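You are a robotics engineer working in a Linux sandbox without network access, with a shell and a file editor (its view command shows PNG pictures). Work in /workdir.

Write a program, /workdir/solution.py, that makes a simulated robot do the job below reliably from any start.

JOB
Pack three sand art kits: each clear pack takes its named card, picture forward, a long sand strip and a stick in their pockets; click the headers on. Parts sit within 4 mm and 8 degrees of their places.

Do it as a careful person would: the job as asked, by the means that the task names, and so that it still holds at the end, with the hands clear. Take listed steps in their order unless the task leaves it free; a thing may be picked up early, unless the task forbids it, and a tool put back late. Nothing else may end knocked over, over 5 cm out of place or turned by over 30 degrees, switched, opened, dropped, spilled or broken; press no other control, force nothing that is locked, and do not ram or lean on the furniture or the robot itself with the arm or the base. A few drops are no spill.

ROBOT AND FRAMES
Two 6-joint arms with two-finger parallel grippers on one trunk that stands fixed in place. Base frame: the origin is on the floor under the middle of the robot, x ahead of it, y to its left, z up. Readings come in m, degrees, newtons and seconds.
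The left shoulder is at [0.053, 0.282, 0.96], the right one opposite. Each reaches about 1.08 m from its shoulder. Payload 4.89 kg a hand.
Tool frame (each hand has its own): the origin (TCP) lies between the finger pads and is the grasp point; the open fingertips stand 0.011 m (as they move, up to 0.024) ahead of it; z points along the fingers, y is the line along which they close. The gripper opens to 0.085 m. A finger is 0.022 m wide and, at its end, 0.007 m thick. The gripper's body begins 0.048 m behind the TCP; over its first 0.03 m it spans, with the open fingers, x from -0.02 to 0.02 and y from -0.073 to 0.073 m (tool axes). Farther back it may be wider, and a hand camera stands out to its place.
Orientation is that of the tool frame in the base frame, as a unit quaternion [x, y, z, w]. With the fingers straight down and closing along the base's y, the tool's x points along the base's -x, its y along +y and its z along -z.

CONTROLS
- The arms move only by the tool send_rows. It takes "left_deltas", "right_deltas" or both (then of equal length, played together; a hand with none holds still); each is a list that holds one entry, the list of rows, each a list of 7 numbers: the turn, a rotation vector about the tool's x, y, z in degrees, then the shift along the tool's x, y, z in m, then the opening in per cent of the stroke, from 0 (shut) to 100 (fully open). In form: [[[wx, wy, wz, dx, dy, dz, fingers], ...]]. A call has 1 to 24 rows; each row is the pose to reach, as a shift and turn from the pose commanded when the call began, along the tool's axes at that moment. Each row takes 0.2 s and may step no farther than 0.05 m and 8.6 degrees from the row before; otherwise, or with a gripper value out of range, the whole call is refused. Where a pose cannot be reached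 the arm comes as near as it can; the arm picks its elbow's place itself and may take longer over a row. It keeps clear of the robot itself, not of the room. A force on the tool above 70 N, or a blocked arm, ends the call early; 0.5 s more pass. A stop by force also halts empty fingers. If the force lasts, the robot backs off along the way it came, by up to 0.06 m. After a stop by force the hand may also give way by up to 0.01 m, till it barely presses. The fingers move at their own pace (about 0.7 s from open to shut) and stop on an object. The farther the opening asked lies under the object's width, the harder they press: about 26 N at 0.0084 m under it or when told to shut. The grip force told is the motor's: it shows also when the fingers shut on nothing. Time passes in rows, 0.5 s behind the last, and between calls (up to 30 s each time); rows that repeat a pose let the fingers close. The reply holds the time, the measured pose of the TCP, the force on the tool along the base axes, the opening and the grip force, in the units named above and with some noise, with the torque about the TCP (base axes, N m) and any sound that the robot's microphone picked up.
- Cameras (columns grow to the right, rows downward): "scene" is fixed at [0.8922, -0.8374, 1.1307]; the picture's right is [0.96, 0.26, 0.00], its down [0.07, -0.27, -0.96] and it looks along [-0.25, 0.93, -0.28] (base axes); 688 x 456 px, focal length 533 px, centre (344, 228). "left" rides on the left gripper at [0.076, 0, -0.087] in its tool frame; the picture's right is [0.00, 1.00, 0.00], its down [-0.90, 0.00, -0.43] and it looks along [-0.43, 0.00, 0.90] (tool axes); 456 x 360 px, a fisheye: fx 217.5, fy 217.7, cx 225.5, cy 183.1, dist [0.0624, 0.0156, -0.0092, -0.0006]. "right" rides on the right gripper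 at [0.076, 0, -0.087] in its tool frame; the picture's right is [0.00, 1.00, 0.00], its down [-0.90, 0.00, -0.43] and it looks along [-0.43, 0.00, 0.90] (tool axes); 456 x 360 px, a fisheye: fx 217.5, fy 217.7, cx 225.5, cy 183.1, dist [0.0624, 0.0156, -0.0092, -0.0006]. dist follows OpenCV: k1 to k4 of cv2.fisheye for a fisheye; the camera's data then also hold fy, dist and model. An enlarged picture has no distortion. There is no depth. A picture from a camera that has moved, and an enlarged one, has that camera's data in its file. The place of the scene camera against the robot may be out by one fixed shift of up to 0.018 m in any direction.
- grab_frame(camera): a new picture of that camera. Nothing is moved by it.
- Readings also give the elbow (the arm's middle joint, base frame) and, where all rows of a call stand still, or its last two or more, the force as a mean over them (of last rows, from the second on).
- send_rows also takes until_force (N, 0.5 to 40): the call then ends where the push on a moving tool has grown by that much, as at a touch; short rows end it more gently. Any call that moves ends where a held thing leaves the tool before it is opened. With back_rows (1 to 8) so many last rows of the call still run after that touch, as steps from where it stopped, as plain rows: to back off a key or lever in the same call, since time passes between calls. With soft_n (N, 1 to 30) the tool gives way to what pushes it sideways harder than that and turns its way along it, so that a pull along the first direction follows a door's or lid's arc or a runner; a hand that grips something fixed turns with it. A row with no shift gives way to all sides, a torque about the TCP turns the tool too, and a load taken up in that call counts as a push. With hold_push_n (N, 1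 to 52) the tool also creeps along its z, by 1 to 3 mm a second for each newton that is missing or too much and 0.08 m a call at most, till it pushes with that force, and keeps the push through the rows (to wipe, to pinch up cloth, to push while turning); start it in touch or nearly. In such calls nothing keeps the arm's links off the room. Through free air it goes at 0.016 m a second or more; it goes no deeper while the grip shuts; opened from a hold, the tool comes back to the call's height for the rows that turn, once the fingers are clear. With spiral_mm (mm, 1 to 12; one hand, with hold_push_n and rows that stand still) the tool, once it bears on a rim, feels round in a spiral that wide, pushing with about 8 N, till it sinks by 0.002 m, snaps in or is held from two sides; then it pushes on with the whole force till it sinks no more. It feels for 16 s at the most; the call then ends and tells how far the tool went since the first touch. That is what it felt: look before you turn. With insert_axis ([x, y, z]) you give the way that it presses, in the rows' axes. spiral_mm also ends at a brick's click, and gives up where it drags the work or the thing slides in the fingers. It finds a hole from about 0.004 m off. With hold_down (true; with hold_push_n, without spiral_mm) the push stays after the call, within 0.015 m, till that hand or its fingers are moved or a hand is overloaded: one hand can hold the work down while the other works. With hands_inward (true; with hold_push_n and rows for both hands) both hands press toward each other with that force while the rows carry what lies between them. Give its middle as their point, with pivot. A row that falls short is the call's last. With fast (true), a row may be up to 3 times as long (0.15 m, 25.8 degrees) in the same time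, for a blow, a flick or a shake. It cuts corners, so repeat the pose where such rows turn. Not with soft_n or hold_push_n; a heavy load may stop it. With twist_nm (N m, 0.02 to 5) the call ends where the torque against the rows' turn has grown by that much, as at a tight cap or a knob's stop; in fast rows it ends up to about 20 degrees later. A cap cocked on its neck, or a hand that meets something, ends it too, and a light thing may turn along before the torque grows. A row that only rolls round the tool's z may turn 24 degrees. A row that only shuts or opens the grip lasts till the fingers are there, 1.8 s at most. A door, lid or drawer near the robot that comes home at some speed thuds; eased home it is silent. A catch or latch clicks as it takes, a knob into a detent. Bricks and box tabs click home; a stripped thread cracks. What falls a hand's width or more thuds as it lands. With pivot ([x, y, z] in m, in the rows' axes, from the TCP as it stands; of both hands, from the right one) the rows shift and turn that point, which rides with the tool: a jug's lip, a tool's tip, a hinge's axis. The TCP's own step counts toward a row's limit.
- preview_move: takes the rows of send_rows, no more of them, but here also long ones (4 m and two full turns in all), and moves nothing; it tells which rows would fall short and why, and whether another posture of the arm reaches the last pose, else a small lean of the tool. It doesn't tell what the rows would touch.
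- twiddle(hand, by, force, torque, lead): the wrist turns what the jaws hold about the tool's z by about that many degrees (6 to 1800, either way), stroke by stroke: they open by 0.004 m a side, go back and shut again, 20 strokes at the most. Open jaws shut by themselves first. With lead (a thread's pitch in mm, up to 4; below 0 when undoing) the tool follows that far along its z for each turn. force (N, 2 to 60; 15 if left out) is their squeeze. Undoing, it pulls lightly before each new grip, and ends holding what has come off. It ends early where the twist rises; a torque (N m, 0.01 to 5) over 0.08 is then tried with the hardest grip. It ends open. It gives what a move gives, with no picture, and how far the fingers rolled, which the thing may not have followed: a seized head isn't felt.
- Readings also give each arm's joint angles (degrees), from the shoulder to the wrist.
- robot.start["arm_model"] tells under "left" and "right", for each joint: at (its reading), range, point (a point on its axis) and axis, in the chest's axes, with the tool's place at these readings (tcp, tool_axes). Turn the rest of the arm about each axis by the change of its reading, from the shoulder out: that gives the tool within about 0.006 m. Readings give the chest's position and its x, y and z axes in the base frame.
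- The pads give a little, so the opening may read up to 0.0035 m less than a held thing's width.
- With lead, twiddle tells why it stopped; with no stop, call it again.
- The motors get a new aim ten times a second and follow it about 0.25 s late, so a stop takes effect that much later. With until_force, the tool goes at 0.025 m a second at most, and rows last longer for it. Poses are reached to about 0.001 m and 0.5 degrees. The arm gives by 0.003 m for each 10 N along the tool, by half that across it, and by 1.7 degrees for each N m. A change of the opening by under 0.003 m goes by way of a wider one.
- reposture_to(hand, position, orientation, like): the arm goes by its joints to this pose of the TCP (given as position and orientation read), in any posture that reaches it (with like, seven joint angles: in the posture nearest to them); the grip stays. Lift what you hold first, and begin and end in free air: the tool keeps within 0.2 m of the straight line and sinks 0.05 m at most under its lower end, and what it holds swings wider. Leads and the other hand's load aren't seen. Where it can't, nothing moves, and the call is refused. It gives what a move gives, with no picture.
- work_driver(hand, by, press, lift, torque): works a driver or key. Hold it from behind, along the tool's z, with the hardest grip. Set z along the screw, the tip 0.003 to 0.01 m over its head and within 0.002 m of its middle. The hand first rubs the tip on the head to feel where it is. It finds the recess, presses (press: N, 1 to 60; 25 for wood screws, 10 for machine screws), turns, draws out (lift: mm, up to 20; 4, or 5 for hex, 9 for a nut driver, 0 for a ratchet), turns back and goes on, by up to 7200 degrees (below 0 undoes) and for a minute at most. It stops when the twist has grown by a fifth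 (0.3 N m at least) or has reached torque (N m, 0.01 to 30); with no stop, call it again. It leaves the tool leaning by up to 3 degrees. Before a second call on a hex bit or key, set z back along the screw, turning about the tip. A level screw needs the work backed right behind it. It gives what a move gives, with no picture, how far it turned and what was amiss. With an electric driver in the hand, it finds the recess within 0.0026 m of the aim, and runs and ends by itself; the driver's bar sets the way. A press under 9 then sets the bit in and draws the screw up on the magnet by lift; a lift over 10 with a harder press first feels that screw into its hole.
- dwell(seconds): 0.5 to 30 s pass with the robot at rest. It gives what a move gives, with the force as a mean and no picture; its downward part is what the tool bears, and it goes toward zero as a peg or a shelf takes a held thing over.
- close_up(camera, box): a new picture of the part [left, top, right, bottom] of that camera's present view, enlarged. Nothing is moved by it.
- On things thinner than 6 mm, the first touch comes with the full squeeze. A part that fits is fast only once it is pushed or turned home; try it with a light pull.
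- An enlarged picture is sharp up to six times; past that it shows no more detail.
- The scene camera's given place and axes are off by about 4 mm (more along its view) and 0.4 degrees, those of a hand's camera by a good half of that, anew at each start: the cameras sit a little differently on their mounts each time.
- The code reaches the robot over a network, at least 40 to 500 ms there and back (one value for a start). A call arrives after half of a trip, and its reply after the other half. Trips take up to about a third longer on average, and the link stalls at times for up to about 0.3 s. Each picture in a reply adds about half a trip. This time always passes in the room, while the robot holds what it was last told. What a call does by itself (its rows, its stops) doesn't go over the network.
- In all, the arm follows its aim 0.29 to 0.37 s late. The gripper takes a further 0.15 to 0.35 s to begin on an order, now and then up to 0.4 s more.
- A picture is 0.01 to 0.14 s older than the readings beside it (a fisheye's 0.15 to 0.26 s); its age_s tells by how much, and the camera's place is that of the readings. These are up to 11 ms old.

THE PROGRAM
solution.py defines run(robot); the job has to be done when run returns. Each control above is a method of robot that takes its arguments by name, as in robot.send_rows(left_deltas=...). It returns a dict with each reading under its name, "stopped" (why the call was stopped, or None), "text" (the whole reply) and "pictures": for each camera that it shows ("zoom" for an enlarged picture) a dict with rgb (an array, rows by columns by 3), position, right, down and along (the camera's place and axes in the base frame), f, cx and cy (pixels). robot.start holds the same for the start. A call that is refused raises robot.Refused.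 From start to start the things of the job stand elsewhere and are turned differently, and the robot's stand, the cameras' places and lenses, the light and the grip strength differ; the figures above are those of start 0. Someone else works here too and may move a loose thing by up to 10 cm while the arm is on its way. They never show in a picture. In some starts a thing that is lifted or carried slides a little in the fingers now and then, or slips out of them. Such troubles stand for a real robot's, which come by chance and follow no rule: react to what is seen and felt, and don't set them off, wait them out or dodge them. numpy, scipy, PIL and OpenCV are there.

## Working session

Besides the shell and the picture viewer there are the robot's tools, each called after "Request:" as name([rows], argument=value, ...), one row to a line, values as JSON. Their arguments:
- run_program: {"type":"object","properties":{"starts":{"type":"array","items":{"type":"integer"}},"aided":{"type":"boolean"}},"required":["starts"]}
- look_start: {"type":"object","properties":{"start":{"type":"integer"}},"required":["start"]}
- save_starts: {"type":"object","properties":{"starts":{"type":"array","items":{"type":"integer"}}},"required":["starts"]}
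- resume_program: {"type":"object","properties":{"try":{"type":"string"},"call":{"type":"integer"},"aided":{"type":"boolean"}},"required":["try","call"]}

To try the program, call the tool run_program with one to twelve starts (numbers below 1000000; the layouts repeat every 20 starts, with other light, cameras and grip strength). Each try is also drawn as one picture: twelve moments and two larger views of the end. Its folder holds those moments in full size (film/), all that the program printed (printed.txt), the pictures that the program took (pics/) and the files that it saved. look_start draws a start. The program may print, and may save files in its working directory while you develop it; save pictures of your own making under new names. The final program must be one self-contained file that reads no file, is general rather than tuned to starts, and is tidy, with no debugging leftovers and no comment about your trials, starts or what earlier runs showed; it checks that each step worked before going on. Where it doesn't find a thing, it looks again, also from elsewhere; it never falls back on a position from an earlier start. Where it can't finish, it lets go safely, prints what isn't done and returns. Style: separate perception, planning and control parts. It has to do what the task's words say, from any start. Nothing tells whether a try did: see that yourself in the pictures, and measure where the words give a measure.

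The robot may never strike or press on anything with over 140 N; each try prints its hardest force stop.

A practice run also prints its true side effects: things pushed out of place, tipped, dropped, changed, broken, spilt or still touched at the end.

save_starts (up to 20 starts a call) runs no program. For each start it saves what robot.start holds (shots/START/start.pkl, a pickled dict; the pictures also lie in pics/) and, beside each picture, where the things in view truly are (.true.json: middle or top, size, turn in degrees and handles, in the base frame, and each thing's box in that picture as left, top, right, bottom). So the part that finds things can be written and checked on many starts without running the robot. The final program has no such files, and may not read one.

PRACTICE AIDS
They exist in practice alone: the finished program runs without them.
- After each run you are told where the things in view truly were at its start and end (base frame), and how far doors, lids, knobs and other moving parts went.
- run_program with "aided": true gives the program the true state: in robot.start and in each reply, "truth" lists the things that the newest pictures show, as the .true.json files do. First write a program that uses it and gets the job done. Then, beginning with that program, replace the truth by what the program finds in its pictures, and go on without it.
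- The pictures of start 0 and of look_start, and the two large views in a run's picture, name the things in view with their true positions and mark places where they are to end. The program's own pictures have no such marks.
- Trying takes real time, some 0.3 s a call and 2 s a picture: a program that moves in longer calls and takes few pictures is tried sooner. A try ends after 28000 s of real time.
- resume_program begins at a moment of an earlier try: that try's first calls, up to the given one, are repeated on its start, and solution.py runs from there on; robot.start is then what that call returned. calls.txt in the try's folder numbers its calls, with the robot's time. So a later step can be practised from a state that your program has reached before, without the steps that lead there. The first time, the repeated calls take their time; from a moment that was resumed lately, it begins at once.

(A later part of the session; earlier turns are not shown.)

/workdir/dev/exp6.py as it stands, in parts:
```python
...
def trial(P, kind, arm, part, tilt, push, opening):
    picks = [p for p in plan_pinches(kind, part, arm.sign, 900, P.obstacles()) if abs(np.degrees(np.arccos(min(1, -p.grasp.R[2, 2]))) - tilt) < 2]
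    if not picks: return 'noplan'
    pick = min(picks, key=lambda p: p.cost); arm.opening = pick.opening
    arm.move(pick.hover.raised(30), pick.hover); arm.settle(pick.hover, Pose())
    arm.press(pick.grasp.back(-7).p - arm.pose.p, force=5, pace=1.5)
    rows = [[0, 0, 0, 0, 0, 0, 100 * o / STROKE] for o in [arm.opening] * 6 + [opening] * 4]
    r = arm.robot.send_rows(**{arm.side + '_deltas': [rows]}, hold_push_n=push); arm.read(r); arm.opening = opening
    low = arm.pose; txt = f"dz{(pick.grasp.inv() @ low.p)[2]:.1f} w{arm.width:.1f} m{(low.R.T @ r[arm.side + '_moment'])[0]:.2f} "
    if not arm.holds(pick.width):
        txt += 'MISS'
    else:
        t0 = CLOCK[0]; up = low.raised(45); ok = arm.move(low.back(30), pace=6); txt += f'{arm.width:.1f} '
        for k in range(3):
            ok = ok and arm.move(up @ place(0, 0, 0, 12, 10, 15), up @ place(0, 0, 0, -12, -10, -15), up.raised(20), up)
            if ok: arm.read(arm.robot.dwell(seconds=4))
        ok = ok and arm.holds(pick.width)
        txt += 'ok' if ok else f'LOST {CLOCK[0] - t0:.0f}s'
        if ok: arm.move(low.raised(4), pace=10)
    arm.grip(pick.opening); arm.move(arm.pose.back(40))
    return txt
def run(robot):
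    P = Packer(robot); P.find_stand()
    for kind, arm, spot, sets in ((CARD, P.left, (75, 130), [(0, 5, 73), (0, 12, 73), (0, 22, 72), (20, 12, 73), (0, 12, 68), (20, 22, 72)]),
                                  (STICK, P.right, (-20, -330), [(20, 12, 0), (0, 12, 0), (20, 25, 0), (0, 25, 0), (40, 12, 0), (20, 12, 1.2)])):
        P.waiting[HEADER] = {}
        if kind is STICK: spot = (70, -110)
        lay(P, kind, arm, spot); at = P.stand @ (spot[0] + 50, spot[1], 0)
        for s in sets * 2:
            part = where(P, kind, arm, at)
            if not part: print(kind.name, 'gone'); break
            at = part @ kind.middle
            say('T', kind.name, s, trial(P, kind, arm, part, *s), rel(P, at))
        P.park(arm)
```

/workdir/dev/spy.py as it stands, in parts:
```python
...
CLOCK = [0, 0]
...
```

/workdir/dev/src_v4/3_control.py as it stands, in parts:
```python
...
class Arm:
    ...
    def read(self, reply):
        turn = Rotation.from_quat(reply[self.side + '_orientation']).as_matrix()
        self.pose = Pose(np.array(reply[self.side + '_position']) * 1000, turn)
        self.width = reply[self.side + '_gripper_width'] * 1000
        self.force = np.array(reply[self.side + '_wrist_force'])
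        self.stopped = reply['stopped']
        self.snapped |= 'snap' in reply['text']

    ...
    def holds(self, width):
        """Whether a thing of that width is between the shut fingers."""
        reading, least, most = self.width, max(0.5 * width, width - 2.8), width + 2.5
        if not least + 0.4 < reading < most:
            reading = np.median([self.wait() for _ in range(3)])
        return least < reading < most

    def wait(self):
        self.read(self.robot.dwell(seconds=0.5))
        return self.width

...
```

```bash
cd /workdir/dev; cat src/3_control.py
```

```text
# ======================================================================================
# Control
# ======================================================================================


class Stuck(Exception):
    """A step cannot be finished."""


class Dropped(Exception):
    """The part is no longer between the fingers."""

    def __init__(self, where):
        self.where = where      # about where it left them


class Arm:
    """One arm with its gripper and its camera."""

    ROW_SHIFT, ROW_TURN, ROWS = 40.0, 7.0, 22

    def __init__(self, robot, side):
        self.robot, self.side = robot, side
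        self.sign = 1 if side == 'left' else -1
        self.opening = STROKE
        self.mount, self.balance = MOUNT, np.ones(3)
        self.snapped = False
        self.read(robot.start)

    def read(self, reply):
        turn = Rotation.from_quat(reply[self.side + '_orientation']).as_matrix()
        self.pose = Pose(np.array(reply[self.side + '_position']) * 1000, turn)
        self.width = reply[self.side + '_gripper_width'] * 1000
        self.force = np.array(reply[self.side + '_wrist_force'])
        self.stopped = reply['stopped']
        self.snapped |= 'snap' in reply['text']

    def send(self, steps, openings=None, **options):
        """Play poses that are given in the hand's own frame."""
        rows = [[*map(float, turn_of(step.R)), *map(float, step.p / 1000), 100 * opening / STROKE]
                for step, opening in zip(steps, openings or itertools.repeat(self.opening))]
        self.read(self.robot.send_rows(**{self.side + '_deltas': [rows]}, **options))

    def move(self, *goals, pace=ROW_SHIFT):
        """Go through the goals in straight lines. Tells whether the last one was reached."""
        path = []
        for start, goal in zip((self.pose,) + goals, goals):
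            path += route(start, goal, self.sign, pace, self.ROW_TURN) + [goal]
        while path:
            rows, path = path[:self.ROWS], path[self.ROWS:]
            self.send([self.pose.inv() @ row for row in rows + rows[-1:]])
            if self.stopped or not near(self.pose, rows[-1], 7, 1.4):
                return False
        return True

    def settle(self, goal, tip):
        """Creep up on a pose until a point that rides with the hand is in place.

        The joints move in small jumps, so each further try is content with a little less.
        """
        if not near(self.pose, goal, 4, 1.5) and not self.move(goal, pace=10):
            return
        for tolerance in np.linspace(0.3, 0.8, 7):
            miss = (self.pose @ tip).p - (goal @ tip).p
            if np.all(np.abs(miss) < (tolerance, tolerance, 1.0)) and near(self.pose, goal, 2.5, 0.4):
                return
            self.send([place(*(0.8 * (self.pose.inv() @ goal).coords()))] * 2)
            if self.stopped:
                return

    def press(self, shift, force, pace):
        """Move straight by the shift, but stop at a touch. Tells whether the way was free."""
        count = int(np.clip(np.ceil(np.linalg.norm(shift) / pace), 1, self.ROWS))
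        self.send([Pose(self.pose.R.T @ shift * k / count) for k in range(1, count + 1)], until_force=force)
        return not self.stopped

    def grip(self, opening):
        self.opening = opening
        self.send([Pose()] * 2)

    def scrape_shut(self, opening, push):
        """Close the fingers while their tips bear on what lies under the part."""
        self.send([Pose()] * 10, [self.opening] * 6 + [opening] * 4, hold_push_n=push)
        self.opening = opening

    def wipe(self, shift):
        """Move sideways by the shift while the fingertips bear lightly on what is under them."""
        count = int(np.clip(np.linalg.norm(shift) / 2.5, 4, self.ROWS))
        self.send([Pose(self.pose.R.T @ shift * max(k, 0) / count) for k in range(-1, count + 1)],
                  hold_push_n=4, until_force=15)

    def take(self, pick, beyond=0, slack=3, pace=6):
        """From the hover go in as far as the grasp, or beyond it up to a touch, and grip. Tells whether the part is held."""
        free = self.press(pick.grasp.back(-beyond).p - self.pose.p, force=5, pace=pace)
        if not free and (pick.grasp.inv() @ self.pose.p)[2] < -slack:
            return False
        opening = pick.width - 4 if pick.width > STROKE / 2 else 0      # a card's edges take only a light grip
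        if free or not beyond:
            self.grip(opening)
        else:
            self.scrape_shut(opening, push=12 if pick.width < 4 else 5)
        if self.holds(pick.width):
            return True
        self.grip(pick.opening)
        return False

    def holds(self, width):
        """Whether a thing of that width is between the shut fingers."""
        reading, least, most = self.width, max(0.5 * width, width - 2.8), width + 2.5
        if not least + 0.4 < reading < most:
            reading = np.median([self.wait() for _ in range(3)])
        return least < reading < most

    def wait(self):
        self.read(self.robot.dwell(seconds=0.5))
        return self.width

    def view(self, picture):
        axes = np.c_[picture['right'], picture['down'], picture['along']]
        tool = Pose(self.pose.p, Rotation.from_matrix(axes @ MOUNT.R.T).as_matrix())
        return View(picture, tool, self.mount, self.balance)

    def look(self):
        return self.view(self.robot.grab_frame(camera=self.side)['pictures'][self.side])

    def look_at(self, points):
        """An enlarged picture that takes in the points."""
        lens = View(self.robot.start['pictures'][self.side], self.pose, self.mount, self.balance)
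        return self.view(self.robot.close_up(camera=self.side, box=lens.square_around(points))['pictures']['zoom'])


class Packer:
    """The job, step by step. One hand carries a part while the other watches the pack from the front."""

    NUDGES = ((0, 0), (0, 0), (-1, 0), (1, 0), (0, 1.2), (0, -1.2), (-2, 0), (1.6, 0))

    def __init__(self, robot):
        self.left, self.right = Arm(robot, 'left'), Arm(robot, 'right')
        self.stand = self.pack = self.names = None
        self.waiting = {kind: {} for kind in KINDS}     # the parts last seen standing: {name or number: pose}
        self.block = None       # the block that holds strips and sticks
        self.rails = []         # the rails of the card rack
        self.done = set()       # (kind, index of the pack)
        self.load = {}          # arm -> the pick of the part that it holds
        self.lost_at = {}       # kind -> about where such a part last went astray
        self.vain = dict.fromkeys(KINDS, 0)     # searches that found nothing
        self.pinched = []       # where pinches have been tried
        self.leeway = 0.5       # the room that a sliding hand leaves; it grows each time the hand is stopped short

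    # ---------------------------------------------------------------------- getting about

    def travel(self, arm, goal):
        """Go to a pose by a way that passes over everything on the counter."""
        if near(arm.pose, goal, 4, 1):
            return True
        height = self.stand.p[2] + 185 if self.stand else 0
        corners = [pose.raised(height - pose.p[2]) for pose in (arm.pose, goal) if pose.p[2] < height - 10]
        return arm.move(*corners, goal)

    def park(self, arm):
        arm.opening = STROKE
        self.travel(arm, parking(arm.sign))

    def other(self, arm):
        return self.left if arm is self.right else self.right

    def carrier(self, kind):
        return self.left if kind is CARD else self.right

    def missing(self, kind):
        """The packs that are ready for a part of this kind; a header goes only on a pack that is full."""
        first = KINDS[:-1] if kind is HEADER else ()
        return [i for i in range(3) if (kind, i) not in self.done and all((other, i) in self.done for other in first)]

    # ---------------------------------------------------------------------- looking

    def find_stand(self):
        """Find the stand, read its labels and check both cameras against their own fingers."""
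        arms = self.left, self.right
        for turn in range(len(overviews(1))):
            views = []
            for arm in arms:
                self.travel(arm, overviews(arm.sign)[turn])
                if turn == 0:
                    arm.balance = white_balance(arm.look())
                views.append(arm.look())
                self.park(arm)
            for rough in spot_stand(views)[:2]:
                sights = [self.inspect_stand(arm, rough) for arm in arms]
                if all(sights) and sights[0][1] == sights[1][1]:
                    self.stand = place(*np.mean([stand.coords() for stand, _ in sights], axis=0))
                    self.pack, self.names = self.stand @ PACK_IN_STAND, sights[0][1]
                    return
        raise Stuck('the stand with its three labels was not found')

    def inspect_stand(self, arm, rough):
        sight = None
        tools = [viewpoint(rough @ (-20, 0, 0), 340, elevation, rough.coords()[5]) for elevation in (55, 68, 42)]
        for tool in (tool for tool in tools if within_reach(tool, arm.sign)):
            self.travel(arm, tool)
            mount = camera_mount(arm.look_at(arm.pose @ lattice((-14, 14), (-56, 56), (-28, 14))), arm.width)
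            arm.mount = mount or arm.mount
            view = arm.look_at(rough @ lattice((-35, 0), (-150, 150), (-25, 0)))
            stand = measure_stand(view, rough)
            names = stand and name_prints([label_ink(view, stand, y) for y in PACK_OFFSETS], LABEL_PRINTS)
            sight = (stand, names) if names else sight
            if mount and names:
                break
        self.park(arm)
        return sight

    def survey(self, arm, kind, turn):
        """Look for the waiting parts of a kind; each turn looks from somewhere else."""
        count = 3 - sum(k is kind for k, _ in self.done)
        self.park(self.other(arm))
        arm.opening = STROKE
        if kind is STICK and self.block and turn % 2 == 0:
            return self.inspect_rack(arm, kind, self.block @ (0, -30, 0), turn, count)
        self.travel(arm, overviews(arm.sign)[turn % 4])
        view = arm.look()
        roughs = spot_parts([view], kind, self.stand)
        roughs = [rough for rough in roughs if in_sight(view, rough @ lattice(0, 0, 20), self.fixtures())]
        if kind is HEADER:
            found = []
            for rough in roughs[:count + 2]:
                header = len(found) < count and self.inspect_header(arm, rough)
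                if header and all(np.linalg.norm(header.p - other.p) > 15 for other in found):
                    found.append(header)
            return dict(enumerate(found))
        if not roughs:
            return {}
        group = [rough.p for rough in roughs[:count] if np.linalg.norm(rough.p - roughs[0].p) < 250]
        return self.inspect_rack(arm, kind, np.mean(group, axis=0), turn, count)

    def inspect_header(self, arm, rough):
        view = arm.look_at(rough @ lattice((-35, 35), (-70, 70), (0, 50)))
        return measure_header(view, rough, self.fixtures() + [(arm.pose, corners) for corners in finger_boxes(arm.width)])

    def inspect_rack(self, arm, kind, centre, turn, count):
        """Measure the cards, strips or sticks that stand about the centre from two sides."""
        distance, elevation, azimuths, half = (330, 28, (15, 45), 135) if kind is CARD else (280, 25, (-35, 30), 100)
        target = centre + (0, 0, 0.6 * kind.height)
        views = []
        for azimuth in azimuths:
            self.travel(arm, viewpoint(target, distance, elevation + 4 * (turn % 4), azimuth + self.stand.coords()[5]))
            views.append(arm.look_at(target + lattice((-0.6 * half, 0.6 * half), (-0.8 * half, 0.8 * half), (-40, 40))))
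        roughs = spot_parts(views, kind, self.stand, centre[:2], (150, 150), 1.5 if kind is STICK else 3)
        parts = measure_parts(views, kind, roughs)[:count]
        if kind is CARD:
            names = name_prints([unit(sum(card_ink(view, card) for view in views)) for card in parts], CARD_PRINTS)
            self.rails = self.rails or [place(*card.p, yaw=card.coords()[5]) for card in parts]
            return dict(zip(names or (), parts))
        if kind is STRIP and parts and count == 3:
            self.block = place(*np.mean([part.coords() for part in parts], axis=0))
        return dict(enumerate(parts))

    def look_for_strays(self, kind, spot, reach, doubt):
        """Look down at a spot from three sides. Gives the views and the parts that are there, but not in a pack."""
        arm = self.left if spot[1] > 0 else self.right
        self.park(self.other(arm))
        arm.opening, half, views = STROKE, reach + 0.45 * kind.height, []
        for tool in vantage_points(spot, arm.sign, self.obstacles(), self.vain[kind]):
            self.travel(arm, tool)
            views.append(arm.look_at(spot + lattice((-half, half), (-half, half), (0, 0.5 * reach))))
        places = [(self.pack, PACKS, 0.5)] + [(*thing, 2) for thing in self.headers_on()]
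        roughs = len(views) > 1 and spot_fallen(views, kind, spot, reach, doubt + 0.1 * self.vain[kind], self.stand.p[2] - STAND_HEIGHT)
        return views, [rough for rough in roughs or () if not any(lies_within(rough @ kind.core, *where) for where in places)
                       and not lines_up_with(views, rough @ kind.core, self.stand, LABEL_MARGIN)]

    def search(self, kind):
        """Search the counter for a part that is not where such parts stand. Gives its pose and the views of it, or None."""
        for spot in search_spots(self.stand, self.lost_at.get(kind, self.stand.p)):
            for glimpse in self.look_for_strays(kind, spot, 85, 0.18)[1][:2]:
                views, roughs = self.look_for_strays(kind, glimpse @ kind.middle, 30, 0)
                part = roughs and measure_fallen(views, kind, roughs[0])
                if part:
                    self.lost_at[kind] = part @ kind.middle
                    return part, views
        return None

    # ---------------------------------------------------------------------- fetching

    def headers_on(self):
        return [(pocket_pose(self.pack, k, i, k.pocket[2]), b) for k, i in self.done if k is HEADER for b in k.boxes]

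    def fixtures(self):
        """The stand, the packs with the headers that are on, the block and the rails, each as pose and box."""
        things = [(self.stand, STAND), (self.pack, PACKS)] + ([(self.block, BLOCK)] if self.block else [])
        if len(self.rails) == 3:
            things.append((place(*np.mean([rail.coords() for rail in self.rails], axis=0)), BOARD))
        return things + self.headers_on() + [(rail, RAIL) for rail in self.rails]

    def obstacles(self, taken=None):
        """What a hand has to keep clear of, but for the header that it takes."""
        headers = [(pose, b) for pose in self.waiting[HEADER].values() if pose is not taken for b in HEADER.boxes]
< truncated lines 298-362 >
...    self.travel(self.other(arm), front_viewpoint(self.pack, index))
        edge = self.pack @ lattice(9, PACK_OFFSETS[index] + arm.sign * np.array((95, -45)), 0)
        above = arm.look_at(np.r_[edge, arm.pose @ held @ lattice((-20, 20), 0, (0, 0.5 * kind.height))])
        pack = measure_pack(above, self.pack)
        if not pack:
            return None
        self.pack = with_lean(pack, self.stand)
        held = self.sight_along(arm, kind, index, held)
        if not held:
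            return None
        held = above.tool.inv() @ measure_across(above, kind, above.tool @ held)
        goal = pocket_pose(self.pack, kind, index, 3, *nudge)
        for _ in range(3):
            arm.settle(goal @ held.inv(), held)
            self.check_hold(arm)
            held = self.sight_along(arm, kind, index, held)
            if not held:
                return None
            _, along, height, roll, _, _ = (goal.inv() @ arm.pose @ held).coords()
            if abs(along) < 0.7 and abs(height) < 1.5 and abs(roll) < 0.8:
                break
        return held

    def depth(self, arm, held):
        return -(self.pack.inv() @ arm.pose @ held).p[2]

    def sink(self, arm, held, depth, force, pace):
        """Lower the part along the pack until its foot is that deep or it meets that force. Gives the depth."""
        arm.press(self.pack.R @ (0, 0, self.depth(arm, held) - depth), force, pace)
        self.check_hold(arm)
        return self.depth(arm, held)

    def enter(self, arm, kind, held):
        """Lower a lined-up part as far as the fingers can take it. Tells whether it went in."""
        if kind is HEADER:
            depth = self.sink(arm, held, 11, force=8, pace=1.5)
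            if depth > 3 and not arm.snapped:
                depth = self.sink(arm, held, 16, force=18, pace=1.0)
            return arm.snapped or depth > 8
        fingertips = (held.inv() @ lattice((-11, 11), 0, FINGER_REACH))[:, 2].min()
        return (self.sink(arm, held, 9, force=3, pace=1.5) > 4
                and self.sink(arm, held, fingertips - 4, force=6, pace=4) > fingertips - 12)

    def insert(self, arm, kind, index, held):
        """Put the held part into its pocket, or click the header on. Tells whether that worked."""
        for nudge in self.NUDGES:
            seen = self.line_up(arm, kind, index, held, nudge)
            if seen:
                held = seen
                if self.enter(arm, kind, held):
                    return True
                self.carry(arm, self.risen(arm, self.depth(arm, held) + 10), pace=8)
        return False

    def risen(self, arm, height):
        return Pose(arm.pose.p + self.pack.R @ (0, 0, height), arm.pose.R)

    def let_go(self, arm):
        arm.grip(min(self.load.pop(arm).width + 12, STROKE))

    def put_back(self, arm):
        """Set the held part down where it came from."""
        pick = self.load[arm]
        self.park(self.other(arm))
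        if arm.pose.p[2] > pick.way[0].p[2] + 10:
            self.travel(arm, pick.way[-1])
        for nudge in self.NUDGES:
            arm.move(Pose(pick.way[0].p + (*nudge, 0), pick.grasp.R), pace=15)
            arm.press(pick.grasp.p - pick.way[0].p, force=4, pace=3)
            if arm.pose.p[2] < pick.grasp.p[2] + 12:
                break
        self.let_go(arm)
        arm.move(pick.way[0], pace=15)

    def push_home(self, arm, kind, index):
        """Press a part that stands proud down with the shut fingertips."""
        arm.grip(0)
        above = arm.pose
        home = pushing_pose(self.pack, kind, index, above)
        arm.move(Pose((*home.p[:2], above.p[2]), above.R))
        arm.press(home.p - arm.pose.p - (0, 0, 7 if kind is HEADER else 0), force=20 if kind is HEADER else 4, pace=2.5)
        arm.move(above, pace=15)

    def make_sure(self, arm, kind, index, let_go=True):
        """See whether a part sits right in a pack and note it; one that stands proud is pushed home."""
        seat, watcher = pocket_pose(self.pack, kind, index, kind.pocket[2]), self.other(arm)
        middle = (0, PACK_OFFSETS[index], 0)
        for elevation in (0, 12):
            self.travel(watcher, front_viewpoint(self.pack, index, elevation=elevation))
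            front = watcher.look_at(self.pack @ (lattice(0, (-62, 62), (-105, 45)) + middle))
            above = arm.look_at(self.pack @ (lattice((-15, 15), (-48, 48), 0) + middle)) if kind is CARD else None
            proud = sticks_out(front, kind, seat) and not (kind is HEADER and (arm.snapped or elevation))
            if not proud and is_in_place(front, above, kind, seat):
                self.done.add((kind, index))
                return True
            if not (proud or let_go):
                break
            if elevation == 0:
                self.push_home(arm, kind, index)
        return False

    def deliver(self, arm, kind, index, pick, way):
        """Take a grasped part along the way to its pack and leave it there."""
        self.load[arm], arm.snapped = pick, False
        try:
            for goal, pace in way:
                self.carry(arm, goal, pace=pace)
            if not self.insert(arm, kind, index, pick.hold.inv()):
                return self.put_back(arm)
        except Dropped as drop:
            self.lost_at[kind] = drop.where
            return self.after_drop(arm, kind, index, pick)
        self.let_go(arm)
        arm.move(self.risen(arm, 50), pace=15)
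        if not self.make_sure(arm, kind, index):
            self.waiting[kind] = {}

    # ---------------------------------------------------------------------- recovering

    def after_drop(self, arm, kind, index, pick):
        """A part that slipped out over its pack may have gone in: look."""
        self.waiting[kind] = {}
        x, y, z = self.pack.inv() @ arm.pose @ pick.hold.inv().p
        if abs(x) < 30 and abs(y - PACK_OFFSETS[index]) < PITCH / 2 and z > kind.pocket[2] - 10:
            arm.grip(pick.opening)
            arm.move(self.risen(arm, 50), pace=15)
            self.make_sure(arm, kind, index, let_go=False)

    def around_stray(self, kind):
        """What a hand has to keep clear of when it goes for a fallen part."""
        sticks_stand = self.block and len(self.missing(STICK)) > (kind is STICK)
        return self.obstacles() + ([(self.block, ROW_OF_STICKS)] if sticks_stand else [])

    def slide(self, kind, part):
        """Slide a fallen part to a freer place with the shut fingertips. Tells whether there was a way to try."""
        setting = self.stand, self.meeting_place()[2], self.around_stray(kind), self.leeway
        plans = {arm: plan for arm in (self.left, self.right) if (plan := plan_slide(kind, part, arm.sign, *setting))}
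        if not plans:
            return False
        arm = max(plans, key=lambda arm: plans[arm][0] + 0.005 * arm.sign * part.p[1])
        _, touch, shift = plans[arm]
        self.park(self.other(arm))
        self.leeway += 2.5
        if self.hover(arm, touch):
            arm.settle(touch.hover, Pose())
            if not arm.press(touch.grasp.back(-12).p - arm.pose.p, force=3, pace=1.5) and near(arm.pose, touch.grasp, 15, 3):
                arm.wipe(shift)
                self.lost_at[kind], self.leeway = self.lost_at[kind] + shift, 0.5
            arm.move(arm.pose.back(30), pace=10)
        return True

    def choose_pinch(self, kind, part):
        """The hand and the pinch that suit a fallen part best; a pinch that failed before comes last."""
        def cost(option):
            arm, pick = option
            repeats = sum(np.linalg.norm(pick.grasp.p - tried) < 8 for tried in self.pinched)
            return pick.cost + 30 * repeats - 0.02 * arm.sign * part.p[1]

        options = [(arm, pick) for arm in (self.left, self.right)
                   for pick in plan_pinches(kind, part, arm.sign, self.meeting_place()[2], self.around_stray(kind))]
        goals = self.goals(kind, self.missing(kind)[0])
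        return next(((arm, pick) for arm, pick in sorted(options, key=cost)
                     if plan_handover(kind, self.meeting_place(), pick, arm.sign, goals)), (None, None))

    def meeting_place(self):
        return self.stand @ (35, 0, 240)

    def identify(self, arm, pinch):
        """Hold a pinched card up and read it. Gives its pack and the pinch in its true frame, or None."""
        watcher = self.other(arm)
        for azimuth in (55, 70, 40):
            showing, watching = showing_poses(self.meeting_place(), arm.sign, azimuth)
            self.carry(arm, showing)
            self.travel(watcher, watching)
            card = arm.pose @ pinch.hold.inv()
            reading = read_card([hand.look_at(card @ lattice(0, (-48, 48), (-10, 128))) for hand in (arm, watcher)], card)
            self.park(watcher)
            if reading and self.names.index(reading[0]) in self.missing(CARD):
                return self.names.index(reading[0]), replace(pinch, hold=reading[1].inv() @ arm.pose)
        return None

    def hand_over(self, giver, kind, index, pinch):
        """Pass a pinched part to the other hand, which takes it by the top. Gives that hand's pick, or None."""
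        taker = self.other(giver)
        plan = plan_handover(kind, self.meeting_place(), pinch, giver.sign, self.goals(kind, index))
        if not (plan and self.carry(giver, plan[0])):
            return None
        pick = plan[1].moved(giver.pose @ plan[0].inv())
        taker.opening = pick.opening
        for aside in (0, 5, -5):
            attempt = pick.moved(Pose(aside * pick.grasp.R[:, 1]))
            if taker.move(pick.way[0], attempt.hover) and taker.take(attempt, pace=3):
                self.load[taker] = pick
                self.let_go(giver)
                giver.move(giver.pose.back(90), pace=20)
                self.park(giver)
                return pick
            taker.move(pick.way[0], pace=20)
            self.check_hold(giver)
        return None

    def pinch_up(self, arm, kind, pinch):
        """Lift a fallen part, pass it on and deliver it; if it cannot be passed on, lay it down again."""
        self.park(self.other(arm))
        self.pinched.append(pinch.grasp.p)
        if self.hover(arm, pinch):
            arm.settle(pinch.hover, Pose())
            if arm.take(pinch, beyond=1 if kind is HEADER else 7, slack=8, pace=1.5):
                self.load[arm] = pinch
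        try:
            if arm in self.load:
                self.carry(arm, pinch.way[0], pace=6)
                self.carry(arm, pinch.way[1], pace=25)
                known = self.identify(arm, pinch) if kind is CARD else (self.missing(kind)[0], pinch)
                pick = known and self.hand_over(arm, kind, *known)
                if pick:
                    rest = Pose(pinch.grasp @ (0, 0, FINGER_REACH), self.stand.R) @ pick.hold
                    above = Pose((*rest.p[:2], pick.way[-1].p[2]), rest.R)
                    return self.deliver(self.other(arm), kind, known[0], replace(pick, grasp=rest, way=(above, above)),
                                        [(pick.way[-1], 30)])
                self.put_back(arm)
            arm.move(*pinch.way, pace=20)
        except Dropped as drop:
            self.lost_at[kind] = drop.where
            self.park(self.other(arm))

    def pack_upright(self, kind, part, views):
        """A stray part that is still nearly upright may be taken as usual. Tells whether that was tried."""
        key, index = 0, self.missing(kind)[0]
        if kind is CARD:
            key, part = read_card(views, part) or (None, part)
            index = self.names.index(key) if key else None
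        self.waiting[kind] = {key: part}
        tried = part.R[2, 2] > 0.75 and index in self.missing(kind) and self.pack_standing(kind, index)
        self.waiting[kind] = {}
        return tried

    def recover(self, kind):
        """Look for a stray part and try once to pack it. Tells whether there was anything to try."""
        self.waiting[HEADER] = self.survey(self.right, HEADER, 0) if kind is not HEADER else {}
        found = self.search(kind)
        if not found:
            self.vain[kind] += 1
            return False
        part, views = found
        if self.pack_upright(kind, part, views):
            return True
        arm, pinch = self.choose_pinch(kind, part)
        tries = sum(np.linalg.norm((tried - part @ kind.middle)[:2]) < 45 for tried in self.pinched)
        if (not pinch or tries % 3 == 2) and self.slide(kind, part):
            self.pinched = []
            return True
        if pinch:
            self.pinch_up(arm, kind, pinch)
        return bool(pinch)

    # ---------------------------------------------------------------------- the job

    def pack_standing(self, kind, index):
        """Try once to bring a waiting part into a pack. Tells whether there was one to try."""
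        arm = self.carrier(kind)
        self.park(self.other(arm))
        key, planned = self.choose(kind, index)
        pick = planned and self.fetch(arm, kind, key, planned)
        if pick:
            way = way_in_front(Pose(self.pack.p, self.stand.R), kind, index, pick, arm.sign, self.headroom())
            self.deliver(arm, kind, index, pick, zip(way, (10, *[Arm.ROW_SHIFT] * 3)))
        return bool(planned)

    def pack_part(self, kind, index, round_):
        """Bring a standing part into one pack; where it is missed or lost, look for it again."""
        looks = tries = 0
        while (kind, index) not in self.done and tries < 4:
            if self.pack_standing(kind, index):
                looks, tries = 0, tries + 1
            elif looks < 2:
                self.waiting[kind] = self.survey(self.carrier(kind), kind, looks * (round_ + 1))
                looks += 1
            else:
                return

    def work(self):
        """Cards, strips and sticks, then the headers. Later rounds go back to whatever is still missing."""
        self.find_stand()
        for round_ in range(4):
            for kind in KINDS if round_ else KINDS[:-1]:
                for index in self.missing(kind):
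                    self.pack_part(kind, index, round_)
                for _ in range(6):
                    if not (self.missing(kind) and self.vain[kind] < 2 and self.recover(kind)):
                        break

    def finish(self):
        """Put down what is still held, draw the hands back and tell what is not done."""
        for kind, index in itertools.product(KINDS, range(3)):
            if (kind, index) not in self.done:
                print(f'Not done: the {kind.name} of pack {index + 1} from the left.')
        for arm in list(self.load):
            self.put_back(arm)
        self.park(self.right)
        if self.pack:
            self.travel(self.left, front_viewpoint(self.pack, 1, distance=340, elevation=15))


def run(robot):
    packer = Packer(robot)
    try:
        packer.work()
    except (Stuck, robot.Refused) as trouble:
        print(f'Stopped: {trouble}')
    packer.finish()
```

```bash
cd /workdir/dev; python - <<'E'
s=open('exp6.py').read()
s=s.replace("[(0, 5, 73), (0, 12, 73), (0, 22, 72), (20, 12, 73), (0, 12, 68), (20, 22, 72)]","[(0, 12, 76), (20, 12, 76), (0, 12, 75.2), (20, 12, 75.2), (0, 25, 75.6), (20, 25, 75.6)]")
s=s.replace("[(20, 12, 0), (0, 12, 0), (20, 25, 0), (0, 25, 0), (40, 12, 0), (20, 12, 1.2)]","[(20, 12, 1.2), (0, 12, 1.2), (20, 12, 1.8), (0, 12, 1.8)]")
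s=s.replace("""        txt += 'ok' if ok else f'LOST {CLOCK[0] - t0:.0f}s'""","""        txt += 'ok' if ok else f'LOST {CLOCK[0] - t0:.0f}s {str(arm.stopped)[:12]} {arm.wait():.1f} {arm.wait():.1f}'""")
s=s.replace("if not arm.holds(pick.width):\n        txt += 'MISS'","if False:\n        txt += 'MISS'")
s=s.replace("ok = ok and arm.holds(pick.width)","""T = [t for t in arm.robot.grab_frame(camera=arm.side).get('truth', []) if kind.name in t['name'] and np.linalg.norm(np.array(t['centre']) * 1000 - arm.pose.p) < 70]
        ok = ok and bool(T) and T[0]['centre'][2] > 0.78; txt += f"[{T and round(T[0]['tilt'])}] " """)
open('exp7.py','w').write(s)
E
cat build.sh; ./build.sh spy.py exp7.py; sed -n 296,365p src/3_control.py
```

```text
#!/bin/bash
# build.sh [extra files...]  -> solution.py ; "build.sh final" gives the core alone
cd /workdir/dev
cat src/*.py > core.py
if [ "$1" = final ]; then cp core.py ../solution.py; else cat core.py "$@" wrap.py > ../solution.py; fi
python3 -m py_compile ../solution.py && wc -l ../solution.py
1952 ../solution.py
        """What a hand has to keep clear of, but for the header that it takes."""
        headers = [(pose, b) for pose in self.waiting[HEADER].values() if pose is not taken for b in HEADER.boxes]
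        return [(self.stand, COUNTER)] + self.fixtures() + headers

    def headroom(self):
        """How high over the rims a part is carried."""
        return 50 if self.headers_on() else 25

    def goals(self, kind, index):
        return waiting_pose(self.pack, kind, index), pocket_pose(self.pack, kind, index, 0)

    def choose(self, kind, index):
        """The waiting part that suits the pack best, with the way to pick it."""
        sign, height = self.carrier(kind).sign, self.pack.p[2] + self.headroom()
        picks = [(key, pick) for key, part in self.waiting[kind].items() if kind is not CARD or key == self.names[index]
                 if (pick := plan_pick(kind, part, sign, self.goals(kind, index), height, self.obstacles(part)))]
        return min(picks, key=lambda item: item[1].cost + item[1].grasp.p[0] / 100, default=(None, None))

    def hover(self, arm, pick):
        arm.opening = pick.opening
        return self.travel(arm, pick.way[-1]) and arm.move(*pick.way[-2::-1], pick.hover)

    def fetch(self, arm, kind, key, pick):
        """Grasp a waiting part. Gives the pick as it was made, or None if the hand stayed empty."""
        expected = found = self.waiting[kind].pop(key)
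        if not self.hover(arm, pick):
            return None
        if kind is HEADER:      # headers stand loose: see from close by that this one is still there
            found = self.inspect_header(arm, expected)
        if found and near(found, expected, 6, 4):
            pick = pick.moved(found @ expected.inv())
            if (found is expected or arm.move(pick.hover)) and arm.take(pick):
                return pick
        elif found:
            self.waiting[kind][key] = found
        if key not in self.waiting[kind]:
            self.waiting[kind] = {}
        arm.move(pick.way[0], pace=15)
        self.travel(arm, pick.way[-1])
        return None

    # ---------------------------------------------------------------------- inserting

    def check_hold(self, arm, behind=0):
        if not arm.holds(self.load[arm].width):
            del self.load[arm]
            raise Dropped(arm.pose.p + behind)

    def carry(self, arm, *goals, **options):
        """Move with a part in hand and see that it is still there. Tells whether the goal was reached."""
        start = arm.pose.p
        arrived = arm.move(*goals, **options)
        self.check_hold(arm, unit(start - arm.pose.p) * min(140, np.linalg.norm(start - arm.pose.p)))
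        return arrived

    def sight_along(self, arm, kind, index, held):
        """The part's pose in the hand as the watching hand sees it against the rim, or None."""
        watcher = self.other(arm)
        view = watcher.look_at(self.pack @ (lattice(0, (-62, 62), (-32, 88)) + (0, PACK_OFFSETS[index], 0)))
        rim = measure_rim(view, self.pack)
        part = rim and measure_along(view, kind, rim @ self.pack.inv() @ arm.pose @ held)
        return part and arm.pose.inv() @ self.pack @ rim.inv() @ part

    def line_up(self, arm, kind, index, held, nudge):
        """Measure pack and part and bring the part's foot just over its pocket. Gives its pose in the hand, or None."""
        self.carry(arm, waiting_pose(self.pack, kind, index) @ held.inv())
        self.travel(self.other(arm), front_viewpoint(self.pack, index))
        edge = self.pack @ lattice(9, PACK_OFFSETS[index] + arm.sign * np.array((95, -45)), 0)
        above = arm.look_at(np.r_[edge, arm.pose @ held @ lattice((-20, 20), 0, (0, 0.5 * kind.height))])
        pack = measure_pack(above, self.pack)
```

Request:
run_program(starts=[443,446], aided=true)

```text
start 443: the program ran to its end; ended at 952 s after 382 calls; force stops 0; side effects: none; picture: runs/037_start443/film.png
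truly, at the start (base frame, m): fish card middle [0.659, 0.27, 0.824], turned -90.0 degrees; car card middle [0.715, 0.192, 0.824], turned -90.0 degrees; deer card middle [0.603, 0.348, 0.824], turned -90.0 degrees; long sand strip middle [0.602, -0.245, 0.798], turned -90.0 degrees; long bamboo stick middle [0.604, -0.289, 0.809], turned -90.0 degrees; long sand strip middle [0.662, -0.245, 0.798], turned -90.0 degrees; long bamboo stick middle [0.664, -0.289, 0.809], turned -90.0 degrees; long sand strip middle [0.722, -0.245, 0.798], turned -90.0 degrees; long bamboo stick middle [0.724, -0.289, 0.809], turned -90.0 degrees; red header middle [0.796, -0.26, 0.781], turned 87.0 degrees; red header middle [0.653, -0.442, 0.781], turned 102.0 degrees; red header middle [0.781, -0.374, 0.781], turned 91.0 degrees; clear triple pack middle [0.656, -0.035, 0.829], turned -90.0 degrees; small usb plug middle [0.746, -0.073, 0.763], turned -30.0 degrees
truly, at the end (base frame, m): fish card middle [0.78, 0.09, 0.761], turned -89.0 degrees; car card middle [0.715, 0.192, 0.824], turned -90.0 degrees; deer card middle [0.603, 0.348, 0.824], turned -90.0 degrees; long sand strip middle [0.602, -0.245, 0.798], turned -90.0 degrees; long bamboo stick middle [0.729, -0.175, 0.761], turned 61.0 degrees; long sand strip middle [0.662, -0.245, 0.798], turned -90.0 degrees; long bamboo stick middle [0.664, -0.289, 0.809], turned -90.0 degrees; long sand strip middle [0.722, -0.245, 0.798], turned -90.0 degrees; long bamboo stick middle [0.724, -0.289, 0.809], turned -90.0 degrees; red header middle [0.796, -0.26, 0.781], turned 87.0 degrees; red header middle [0.653, -0.442, 0.781], turned 102.0 degrees; red header middle [0.781, -0.374, 0.781], turned 91.0 degrees; large usb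 plug middle [0.855, 0.155, 0.763], turned -90.0 degrees; clear triple pack middle [0.655, -0.035, 0.829], turned -90.0 degrees; usb lead middle [0.853, -0.017, 0.762]; small bowl middle [0.91, 0.23, 0.785], turned -90.0 degrees

start 446: the program ran to its end; ended at 137 s after 66 calls; force stops 0; side effects: none; picture: runs/037_start446/film.png
truly, at the start (base frame, m): fish card middle [0.709, 0.42, 0.824], turned -90.0 degrees; car card middle [0.765, 0.342, 0.824], turned -90.0 degrees; deer card middle [0.653, 0.498, 0.824], turned -90.0 degrees; long sand strip middle [0.652, -0.095, 0.798], turned -90.0 degrees; long bamboo stick middle [0.654, -0.139, 0.809], turned -90.0 degrees; long sand strip middle [0.712, -0.095, 0.798], turned -90.0 degrees; long bamboo stick middle [0.714, -0.139, 0.809], turned -90.0 degrees; long sand strip middle [0.772, -0.095, 0.798], turned -90.0 degrees; long bamboo stick middle [0.774, -0.139, 0.809], turned -90.0 degrees; red header middle [0.642, -0.257, 0.781], turned 102.0 degrees; red header middle [0.734, -0.213, 0.781], turned 17.0 degrees; red header middle [0.841, -0.259, 0.781], turned -88.0 degrees; clear triple pack middle [0.706, 0.115, 0.829], turned -90.0 degrees
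truly, at the end (base frame, m): fish card middle [0.709, 0.42, 0.824], turned -90.0 degrees; car card middle [0.765, 0.342, 0.824], turned -90.0 degrees; deer card middle [0.653, 0.498, 0.824], turned -90.0 degrees; long sand strip middle [0.652, -0.095, 0.798], turned -90.0 degrees; long bamboo stick middle [0.654, -0.139, 0.809], turned -90.0 degrees; long sand strip middle [0.712, -0.095, 0.798], turned -90.0 degrees; long bamboo stick middle [0.714, -0.139, 0.809], turned -90.0 degrees; long sand strip middle [0.772, -0.095, 0.798], turned -90.0 degrees; long bamboo stick middle [0.774, -0.139, 0.809], turned -90.0 degrees; red header middle [0.642, -0.257, 0.781], turned 102.0 degrees; red header middle [0.734, -0.213, 0.781], turned 17.0 degrees; red header middle [0.841, -0.259, 0.781], turned -88.0 degrees; clear triple pack middle [0.706, 0.115, 0.829], turned -90.0 degrees
Traceback (most recent call last):
  File "solution.py", line 1948, in run
    _run(robot)
    ~~~~^^^^^^^
  File "solution.py", line 1901, in run
    P = Packer(robot); P.find_stand()
                       ~~~~~~~~~~~~^^
  File "solution.py", line 1300, in find_stand
    raise Stuck('the stand with its three labels was not found')
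<run_path>.Stuck: the stand with its three labels was not found
```

```bash
cd /workdir; grep -h ' T ' runs/037*/said.txt; echo; cat runs/037_start446/said.txt | cut -c1-200 | head -60; ls runs/037_start446/pics | head -40; cat dev/spy.py; cat dev/lab.py
```

```text
106 T card (0, 12, 76) dz-1.6 w77.2 m-0.02 78.8 [90] LOST 2s stopped in r 75.9 75.9 [136, 130, -26]
133 T card (20, 12, 76) dz-5.0 w77.4 m-0.07 76.6 [90] LOST 3s None 76.6 76.6 [136, 130, -26]
161 T card (0, 12, 75.2) dz-1.9 w77.2 m-0.03 75.4 [90] LOST 2s stopped in r 75.4 75.4 [125, 131, -26]
234 T card (20, 12, 75.2) dz-4.9 w77.1 m0.01 76.3 [90] ok [125, 131, -26]
271 T card (0, 25, 75.6) dz-0.8 w79.4 m-0.02 75.0 [90] LOST 2s stopped in r 75.0 75.0 [127, 130, -26]
310 T card (20, 25, 75.6) dz-4.3 w79.8 m0.03 76.3 [90] LOST 3s None 76.3 76.3 [127, 129, -26]
342 T card (0, 12, 76) dz-1.9 w77.6 m-0.04 79.4 [90] LOST 2s stopped in r 76.4 76.4 [119, 128, -26]
377 T card (20, 12, 76) dz-5.3 w77.5 m-0.21 76.6 [90] LOST 2s stopped in r 76.6 76.6 [118, 128, -26]
411 T card (0, 12, 75.2) dz-1.6 w77.9 m-0.01 74.9 [90] LOST 2s stopped in r 74.9 74.9 [118, 128, -26]
478 T card (20, 12, 75.2) dz-5.1 w77.2 m0.04 76.5 [90] ok [118, 128, -26]
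506 T card (0, 25, 75.6) dz-0.9 w79.8 m-0.05 75.5 [90] LOST 2s stopped in r 75.5 75.5 [117, 125, -26]
539 T card (20, 25, 75.6) dz-4.8 w80.3 m-0.14 76.5 [90] LOST 3s None 76.5 76.5 [117, 125, -26]
624 T stick (20, 12, 1.2) dz-2.4 w3.2 m0.01 3.1 [[]] LOST 5s stopped in r 0.0 0.0 [105, -127, -26]
656 T stick (0, 12, 1.2) dz-1.1 w0.0 m-0.01 0.0 [90] LOST 2s stopped in r 0.0 0.0 [73, -138, -26]
690 T stick (20, 12, 1.8) dz-1.9 w2.8 m0.05 1.9 [90] LOST 2s stopped in r 1.9 1.9 [73, -139, -25]
729 T stick (0, 12, 1.8) dz0.6 w2.3 m-0.04 2.0 [90] LOST 2s stopped in r 2.0 2.0 [73, -139, -26]
772 T stick (20, 12, 1.2) dz-2.6 w2.6 m-0.03 2.6 [90] LOST 2s None 2.6 2.6 [74, -138, -26]
849 T stick (0, 12, 1.2) dz0.9 w2.8 m-0.07 2.8 [90] ok [83, -137, -26]
899 T stick (20, 12, 1.8) dz-2.6 w2.8 m0.05 2.8 [90] LOST 19s stopped in r 2.0 2.0 [84, -136, -26]
943 T stick (0, 12, 1.8) dz1.1 w2.9 m-0.03 2.9 [90] LOST 7s stopped in r 2.3 2.3 [78, -143, -26]

000_left.json
000_left.png
000_right.json
000_right.png
000_scene.json
000_scene.png
002_left.json
002_left.png
003_left.json
003_left.png
007_right.json
007_right.png
008_right.json
008_right.png
013_zoom.json
013_zoom.png
014_zoom.json
014_zoom.png
016_zoom.json
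016_zoom.png
017_zoom.json
017_zoom.png
020_zoom.json
020_zoom.png
021_zoom.json
021_zoom.png
025_zoom.json
025_zoom.png
026_zoom.json
026_zoom.png
029_zoom.json
029_zoom.png
030_zoom.json
030_zoom.png
032_zoom.json
032_zoom.png
034_zoom.json
034_zoom.png
038_left.json
038_left.png
SPY = ['camera_mount', 'spot_stand', 'measure_stand', 'spot_parts', 'measure_parts', 'measure_header', 'measure_pack', 'measure_across', 'measure_rim', 'measure_along', 'name_prints', 'is_in_place', 'spot_fallen', 'measure_fallen', 'read_card']
SAID = []
CLOCK = [0, 0]
def say(*a):
    SAID.append(f'{CLOCK[0]:.0f} ' + ' '.join(str(np.round(x, 1)) if isinstance(x, (np.ndarray, float)) else str(x) for x in a))
    open('said.txt', 'w').write('\n'.join(SAID) + '\n')
def after(cls, name):
    def deco(hook):
        f = getattr(cls, name)
        def g(self, *a, **k):
            out = f(self, *a, **k)
            hook(self, out, *a, **k)
            return out
        setattr(cls, name, g)
    return deco
@after(Arm, 'read')
def _(self, out, reply):
    CLOCK[0] = reply['clock']
    extra = [l for l in reply['text'].split('\n') if l.strip() and not l.startswith(('left_', 'right_', 'left joints', 'right joints', 'chest', 'clock'))]
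    if extra and reply['clock']: say('    !', self.side, self.pose.p, self.width, ' | '.join(extra)[:130])
@after(Arm, 'move')
def _(self, ok, *g, **k):
    if not ok: say('    short', self.side, self.pose.coords(), g[-1].coords())
@after(Arm, 'grip')
def _(self, out, o):
    if o == 0: say('  grip', self.width, self.force)
@after(Packer, 'choose')
def _(self, out, kind, index):
    if out[1]: say('choose', kind.name, index, round(out[1].cost), np.round(self.waiting[kind][out[0]].coords()).astype(int).tolist())
@after(Packer, 'survey')
def _(self, out, arm, kind, turn):
    say('survey', kind.name, turn, {k: np.round(v.coords()[[0, 1, 5]]).tolist() for k, v in out.items()})
@after(Packer, 'line_up')
def _(self, held, arm, kind, index, old, nudge):
    say('  lined', nudge, held and (pocket_pose(self.pack, kind, index, 0).inv() @ arm.pose @ held).coords(), 'slid', held and (old.inv() @ held).coords(), 'pack', (self.stand.inv() @ self.pack).coords()[[0, 5]])
@after(Packer, 'sink')
def _(self, out, arm, held, depth, force, pace):
    say('  sink', float(depth), float(self.depth(arm, held)), arm.force, 'x', (self.pack.inv() @ arm.pose @ held).p[0])
@after(Packer, 'fetch')
def _(self, out, *a):
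    if not out: say('  FETCH FAILED')
@after(Packer, 'put_back')
def _(self, out, *a):
    say('  PUT BACK')
@after(Arm, 'holds')
def _(self, out, width):
    if not out: say('  NOT HELD', self.side, width, self.pose.p, self.width)
@after(Packer, 'make_sure')
def _(self, out, arm, kind, index, let_go=True):
    say('  sure' if out else '  NOT SURE', kind.name, index)
@after(Packer, 'push_home')
def _(self, out, *a):
    say('  PUSHED HOME')
def rel(P, p): return np.round(P.stand.inv() @ p).astype(int).tolist()
@after(Packer, 'look_for_strays')
def _(self, out, kind, spot, reach, doubt):
    say('  strays', kind.name, rel(self, spot), reach, len(out[0]), [rel(self, r @ kind.middle) for r in out[1]])
@after(Packer, 'search')
def _(self, out, kind):
    out = out and out[0]
    say('SEARCH', kind.name, out and rel(self, out @ kind.middle), out and Rotation.from_matrix(out.R).as_euler('ZYZ', degrees=True))
@after(Packer, 'choose_pinch')
def _(self, out, kind, part):
    arm, pick = out
    say('PINCH PLAN', arm and arm.side, pick and round(pick.cost), pick and pick.width, pick and pick.grasp.coords())
@after(Arm, 'take')
def _(self, out, pick, **k):
    say('  take', self.side, out, 'off', pick.grasp.inv() @ self.pose.p, self.width, self.force)
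@after(Packer, 'identify')
def _(self, out, arm, pinch):
    say('IDENTIFY', out and out[0])
@after(Packer, 'hand_over')
def _(self, out, giver, kind, index, pinch):
    say('HAND OVER', bool(out))
@after(Packer, 'after_drop')
def _(self, out, arm, kind, index, pick):
    say('AFTER DROP', kind.name, index, rel(self, self.lost_at[kind]))
@after(Arm, 'wipe')
def _(self, out, shift):
    say('WIPE', self.side, shift, self.pose.p, self.force, 'lean', round(np.degrees(np.arccos(min(1, -self.pose.R[2, 2])))))
@after(Packer, 'slide')
def _(self, out, *a):
    if not out: say('NO SLIDE')
_init = Arm.__init__
def _with_lens(self, robot, side):
    if side not in robot.start['pictures']:
        robot.start['pictures'][side] = robot.grab_frame(camera=side)['pictures'][side]
    _init(self, robot, side)
Arm.__init__ = _with_lens
import pickle, glob, json, sys, os
exec(''.join(open(f).read() for f in sorted(glob.glob('/workdir/dev/src/*.py'))))
np.set_printoptions(precision=2, suppress=True, linewidth=170)
def unplain(o):
    if isinstance(o, dict) and o.get('_') == 'View':
        pic = dict(o['pic'], rgb=cv2.imdecode(np.frombuffer(o['png'], np.uint8), 1))
        tool = unplain(o['tool'])
        return View(pic, tool, tool.inv() @ unplain(o['camera']), o['balance'])
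    if isinstance(o, dict) and o.get('_') == 'Pose': return Pose(o['p'], o['R'])
    if isinstance(o, dict) and o.get('_') == 'Kind': return globals()[o['name'].upper()]
    if isinstance(o, dict) and o.get('_') == 'data': return globals()[o['cls']](**unplain(o['f']))
    if isinstance(o, (list, tuple)): return type(o)(unplain(x) for x in o)
    if isinstance(o, dict): return {k: unplain(v) for k, v in o.items()}
    return o
def runs(*pats):
    out = []
    for p in pats: out += sorted(glob.glob(f'/workdir/runs/{p}*/log.pkl'))
    return [os.path.dirname(f) for f in out]
def startno(d): return int(d.split('start')[-1])
def load(d, *names):
    return [(n, unplain(a), unplain(o)) for n, a, o in pickle.load(open(d + '/log.pkl', 'rb')) if not names or n in names]
def truth(n):
    T = {}
    for c in ['scene', 'left', 'right']:
        for t in json.load(open(f'/workdir/shots/{n % 20}/pics/000_{c}.true.json'))['things']: T[(t['name'], tuple(t['centre']))] = t
    return list(T.values())
def img(v): return np.ascontiguousarray(np.clip(v.rgb, 0, 255).astype(np.uint8)[:, :, ::-1])
def dots(im, v, P, col=(0, 0, 255), r=0):
    for q in v.project(np.atleast_2d(P)):
        if abs(q).max() < 5000: cv2.circle(im, (int(round(q[0])), int(round(q[1]))), r, col, -1)
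    return im
def show(ims, cols=4, scale=1.0, rot=True, tags=None, out='/workdir/dev/m.png'):
    ims = [img(i) if isinstance(i, View) else i for i in ims]
    ims = [np.ascontiguousarray(i[::-1, ::-1]) if rot else i for i in ims]
    ims = [cv2.resize(i, None, fx=scale, fy=scale, interpolation=cv2.INTER_AREA if scale < 1 else cv2.INTER_CUBIC) for i in ims]
    ims = [cv2.cvtColor(i, cv2.COLOR_GRAY2BGR) if i.ndim == 2 else i for i in ims]
    h = max(i.shape[0] for i in ims); w = max(i.shape[1] for i in ims)
    M = np.zeros((-(-len(ims) // cols) * h, cols * w, 3), np.uint8)
    for k, im in enumerate(ims):
        if tags: cv2.putText(im, str(tags[k]), (3, 13), 0, 0.45, (255, 0, 255), 1)
        y, x = k // cols * h, k % cols * w
        M[y:y + im.shape[0], x:x + im.shape[1]] = im
    cv2.imwrite(out, M)cat: runs/037_start446/said.txt: No such file or directory
```

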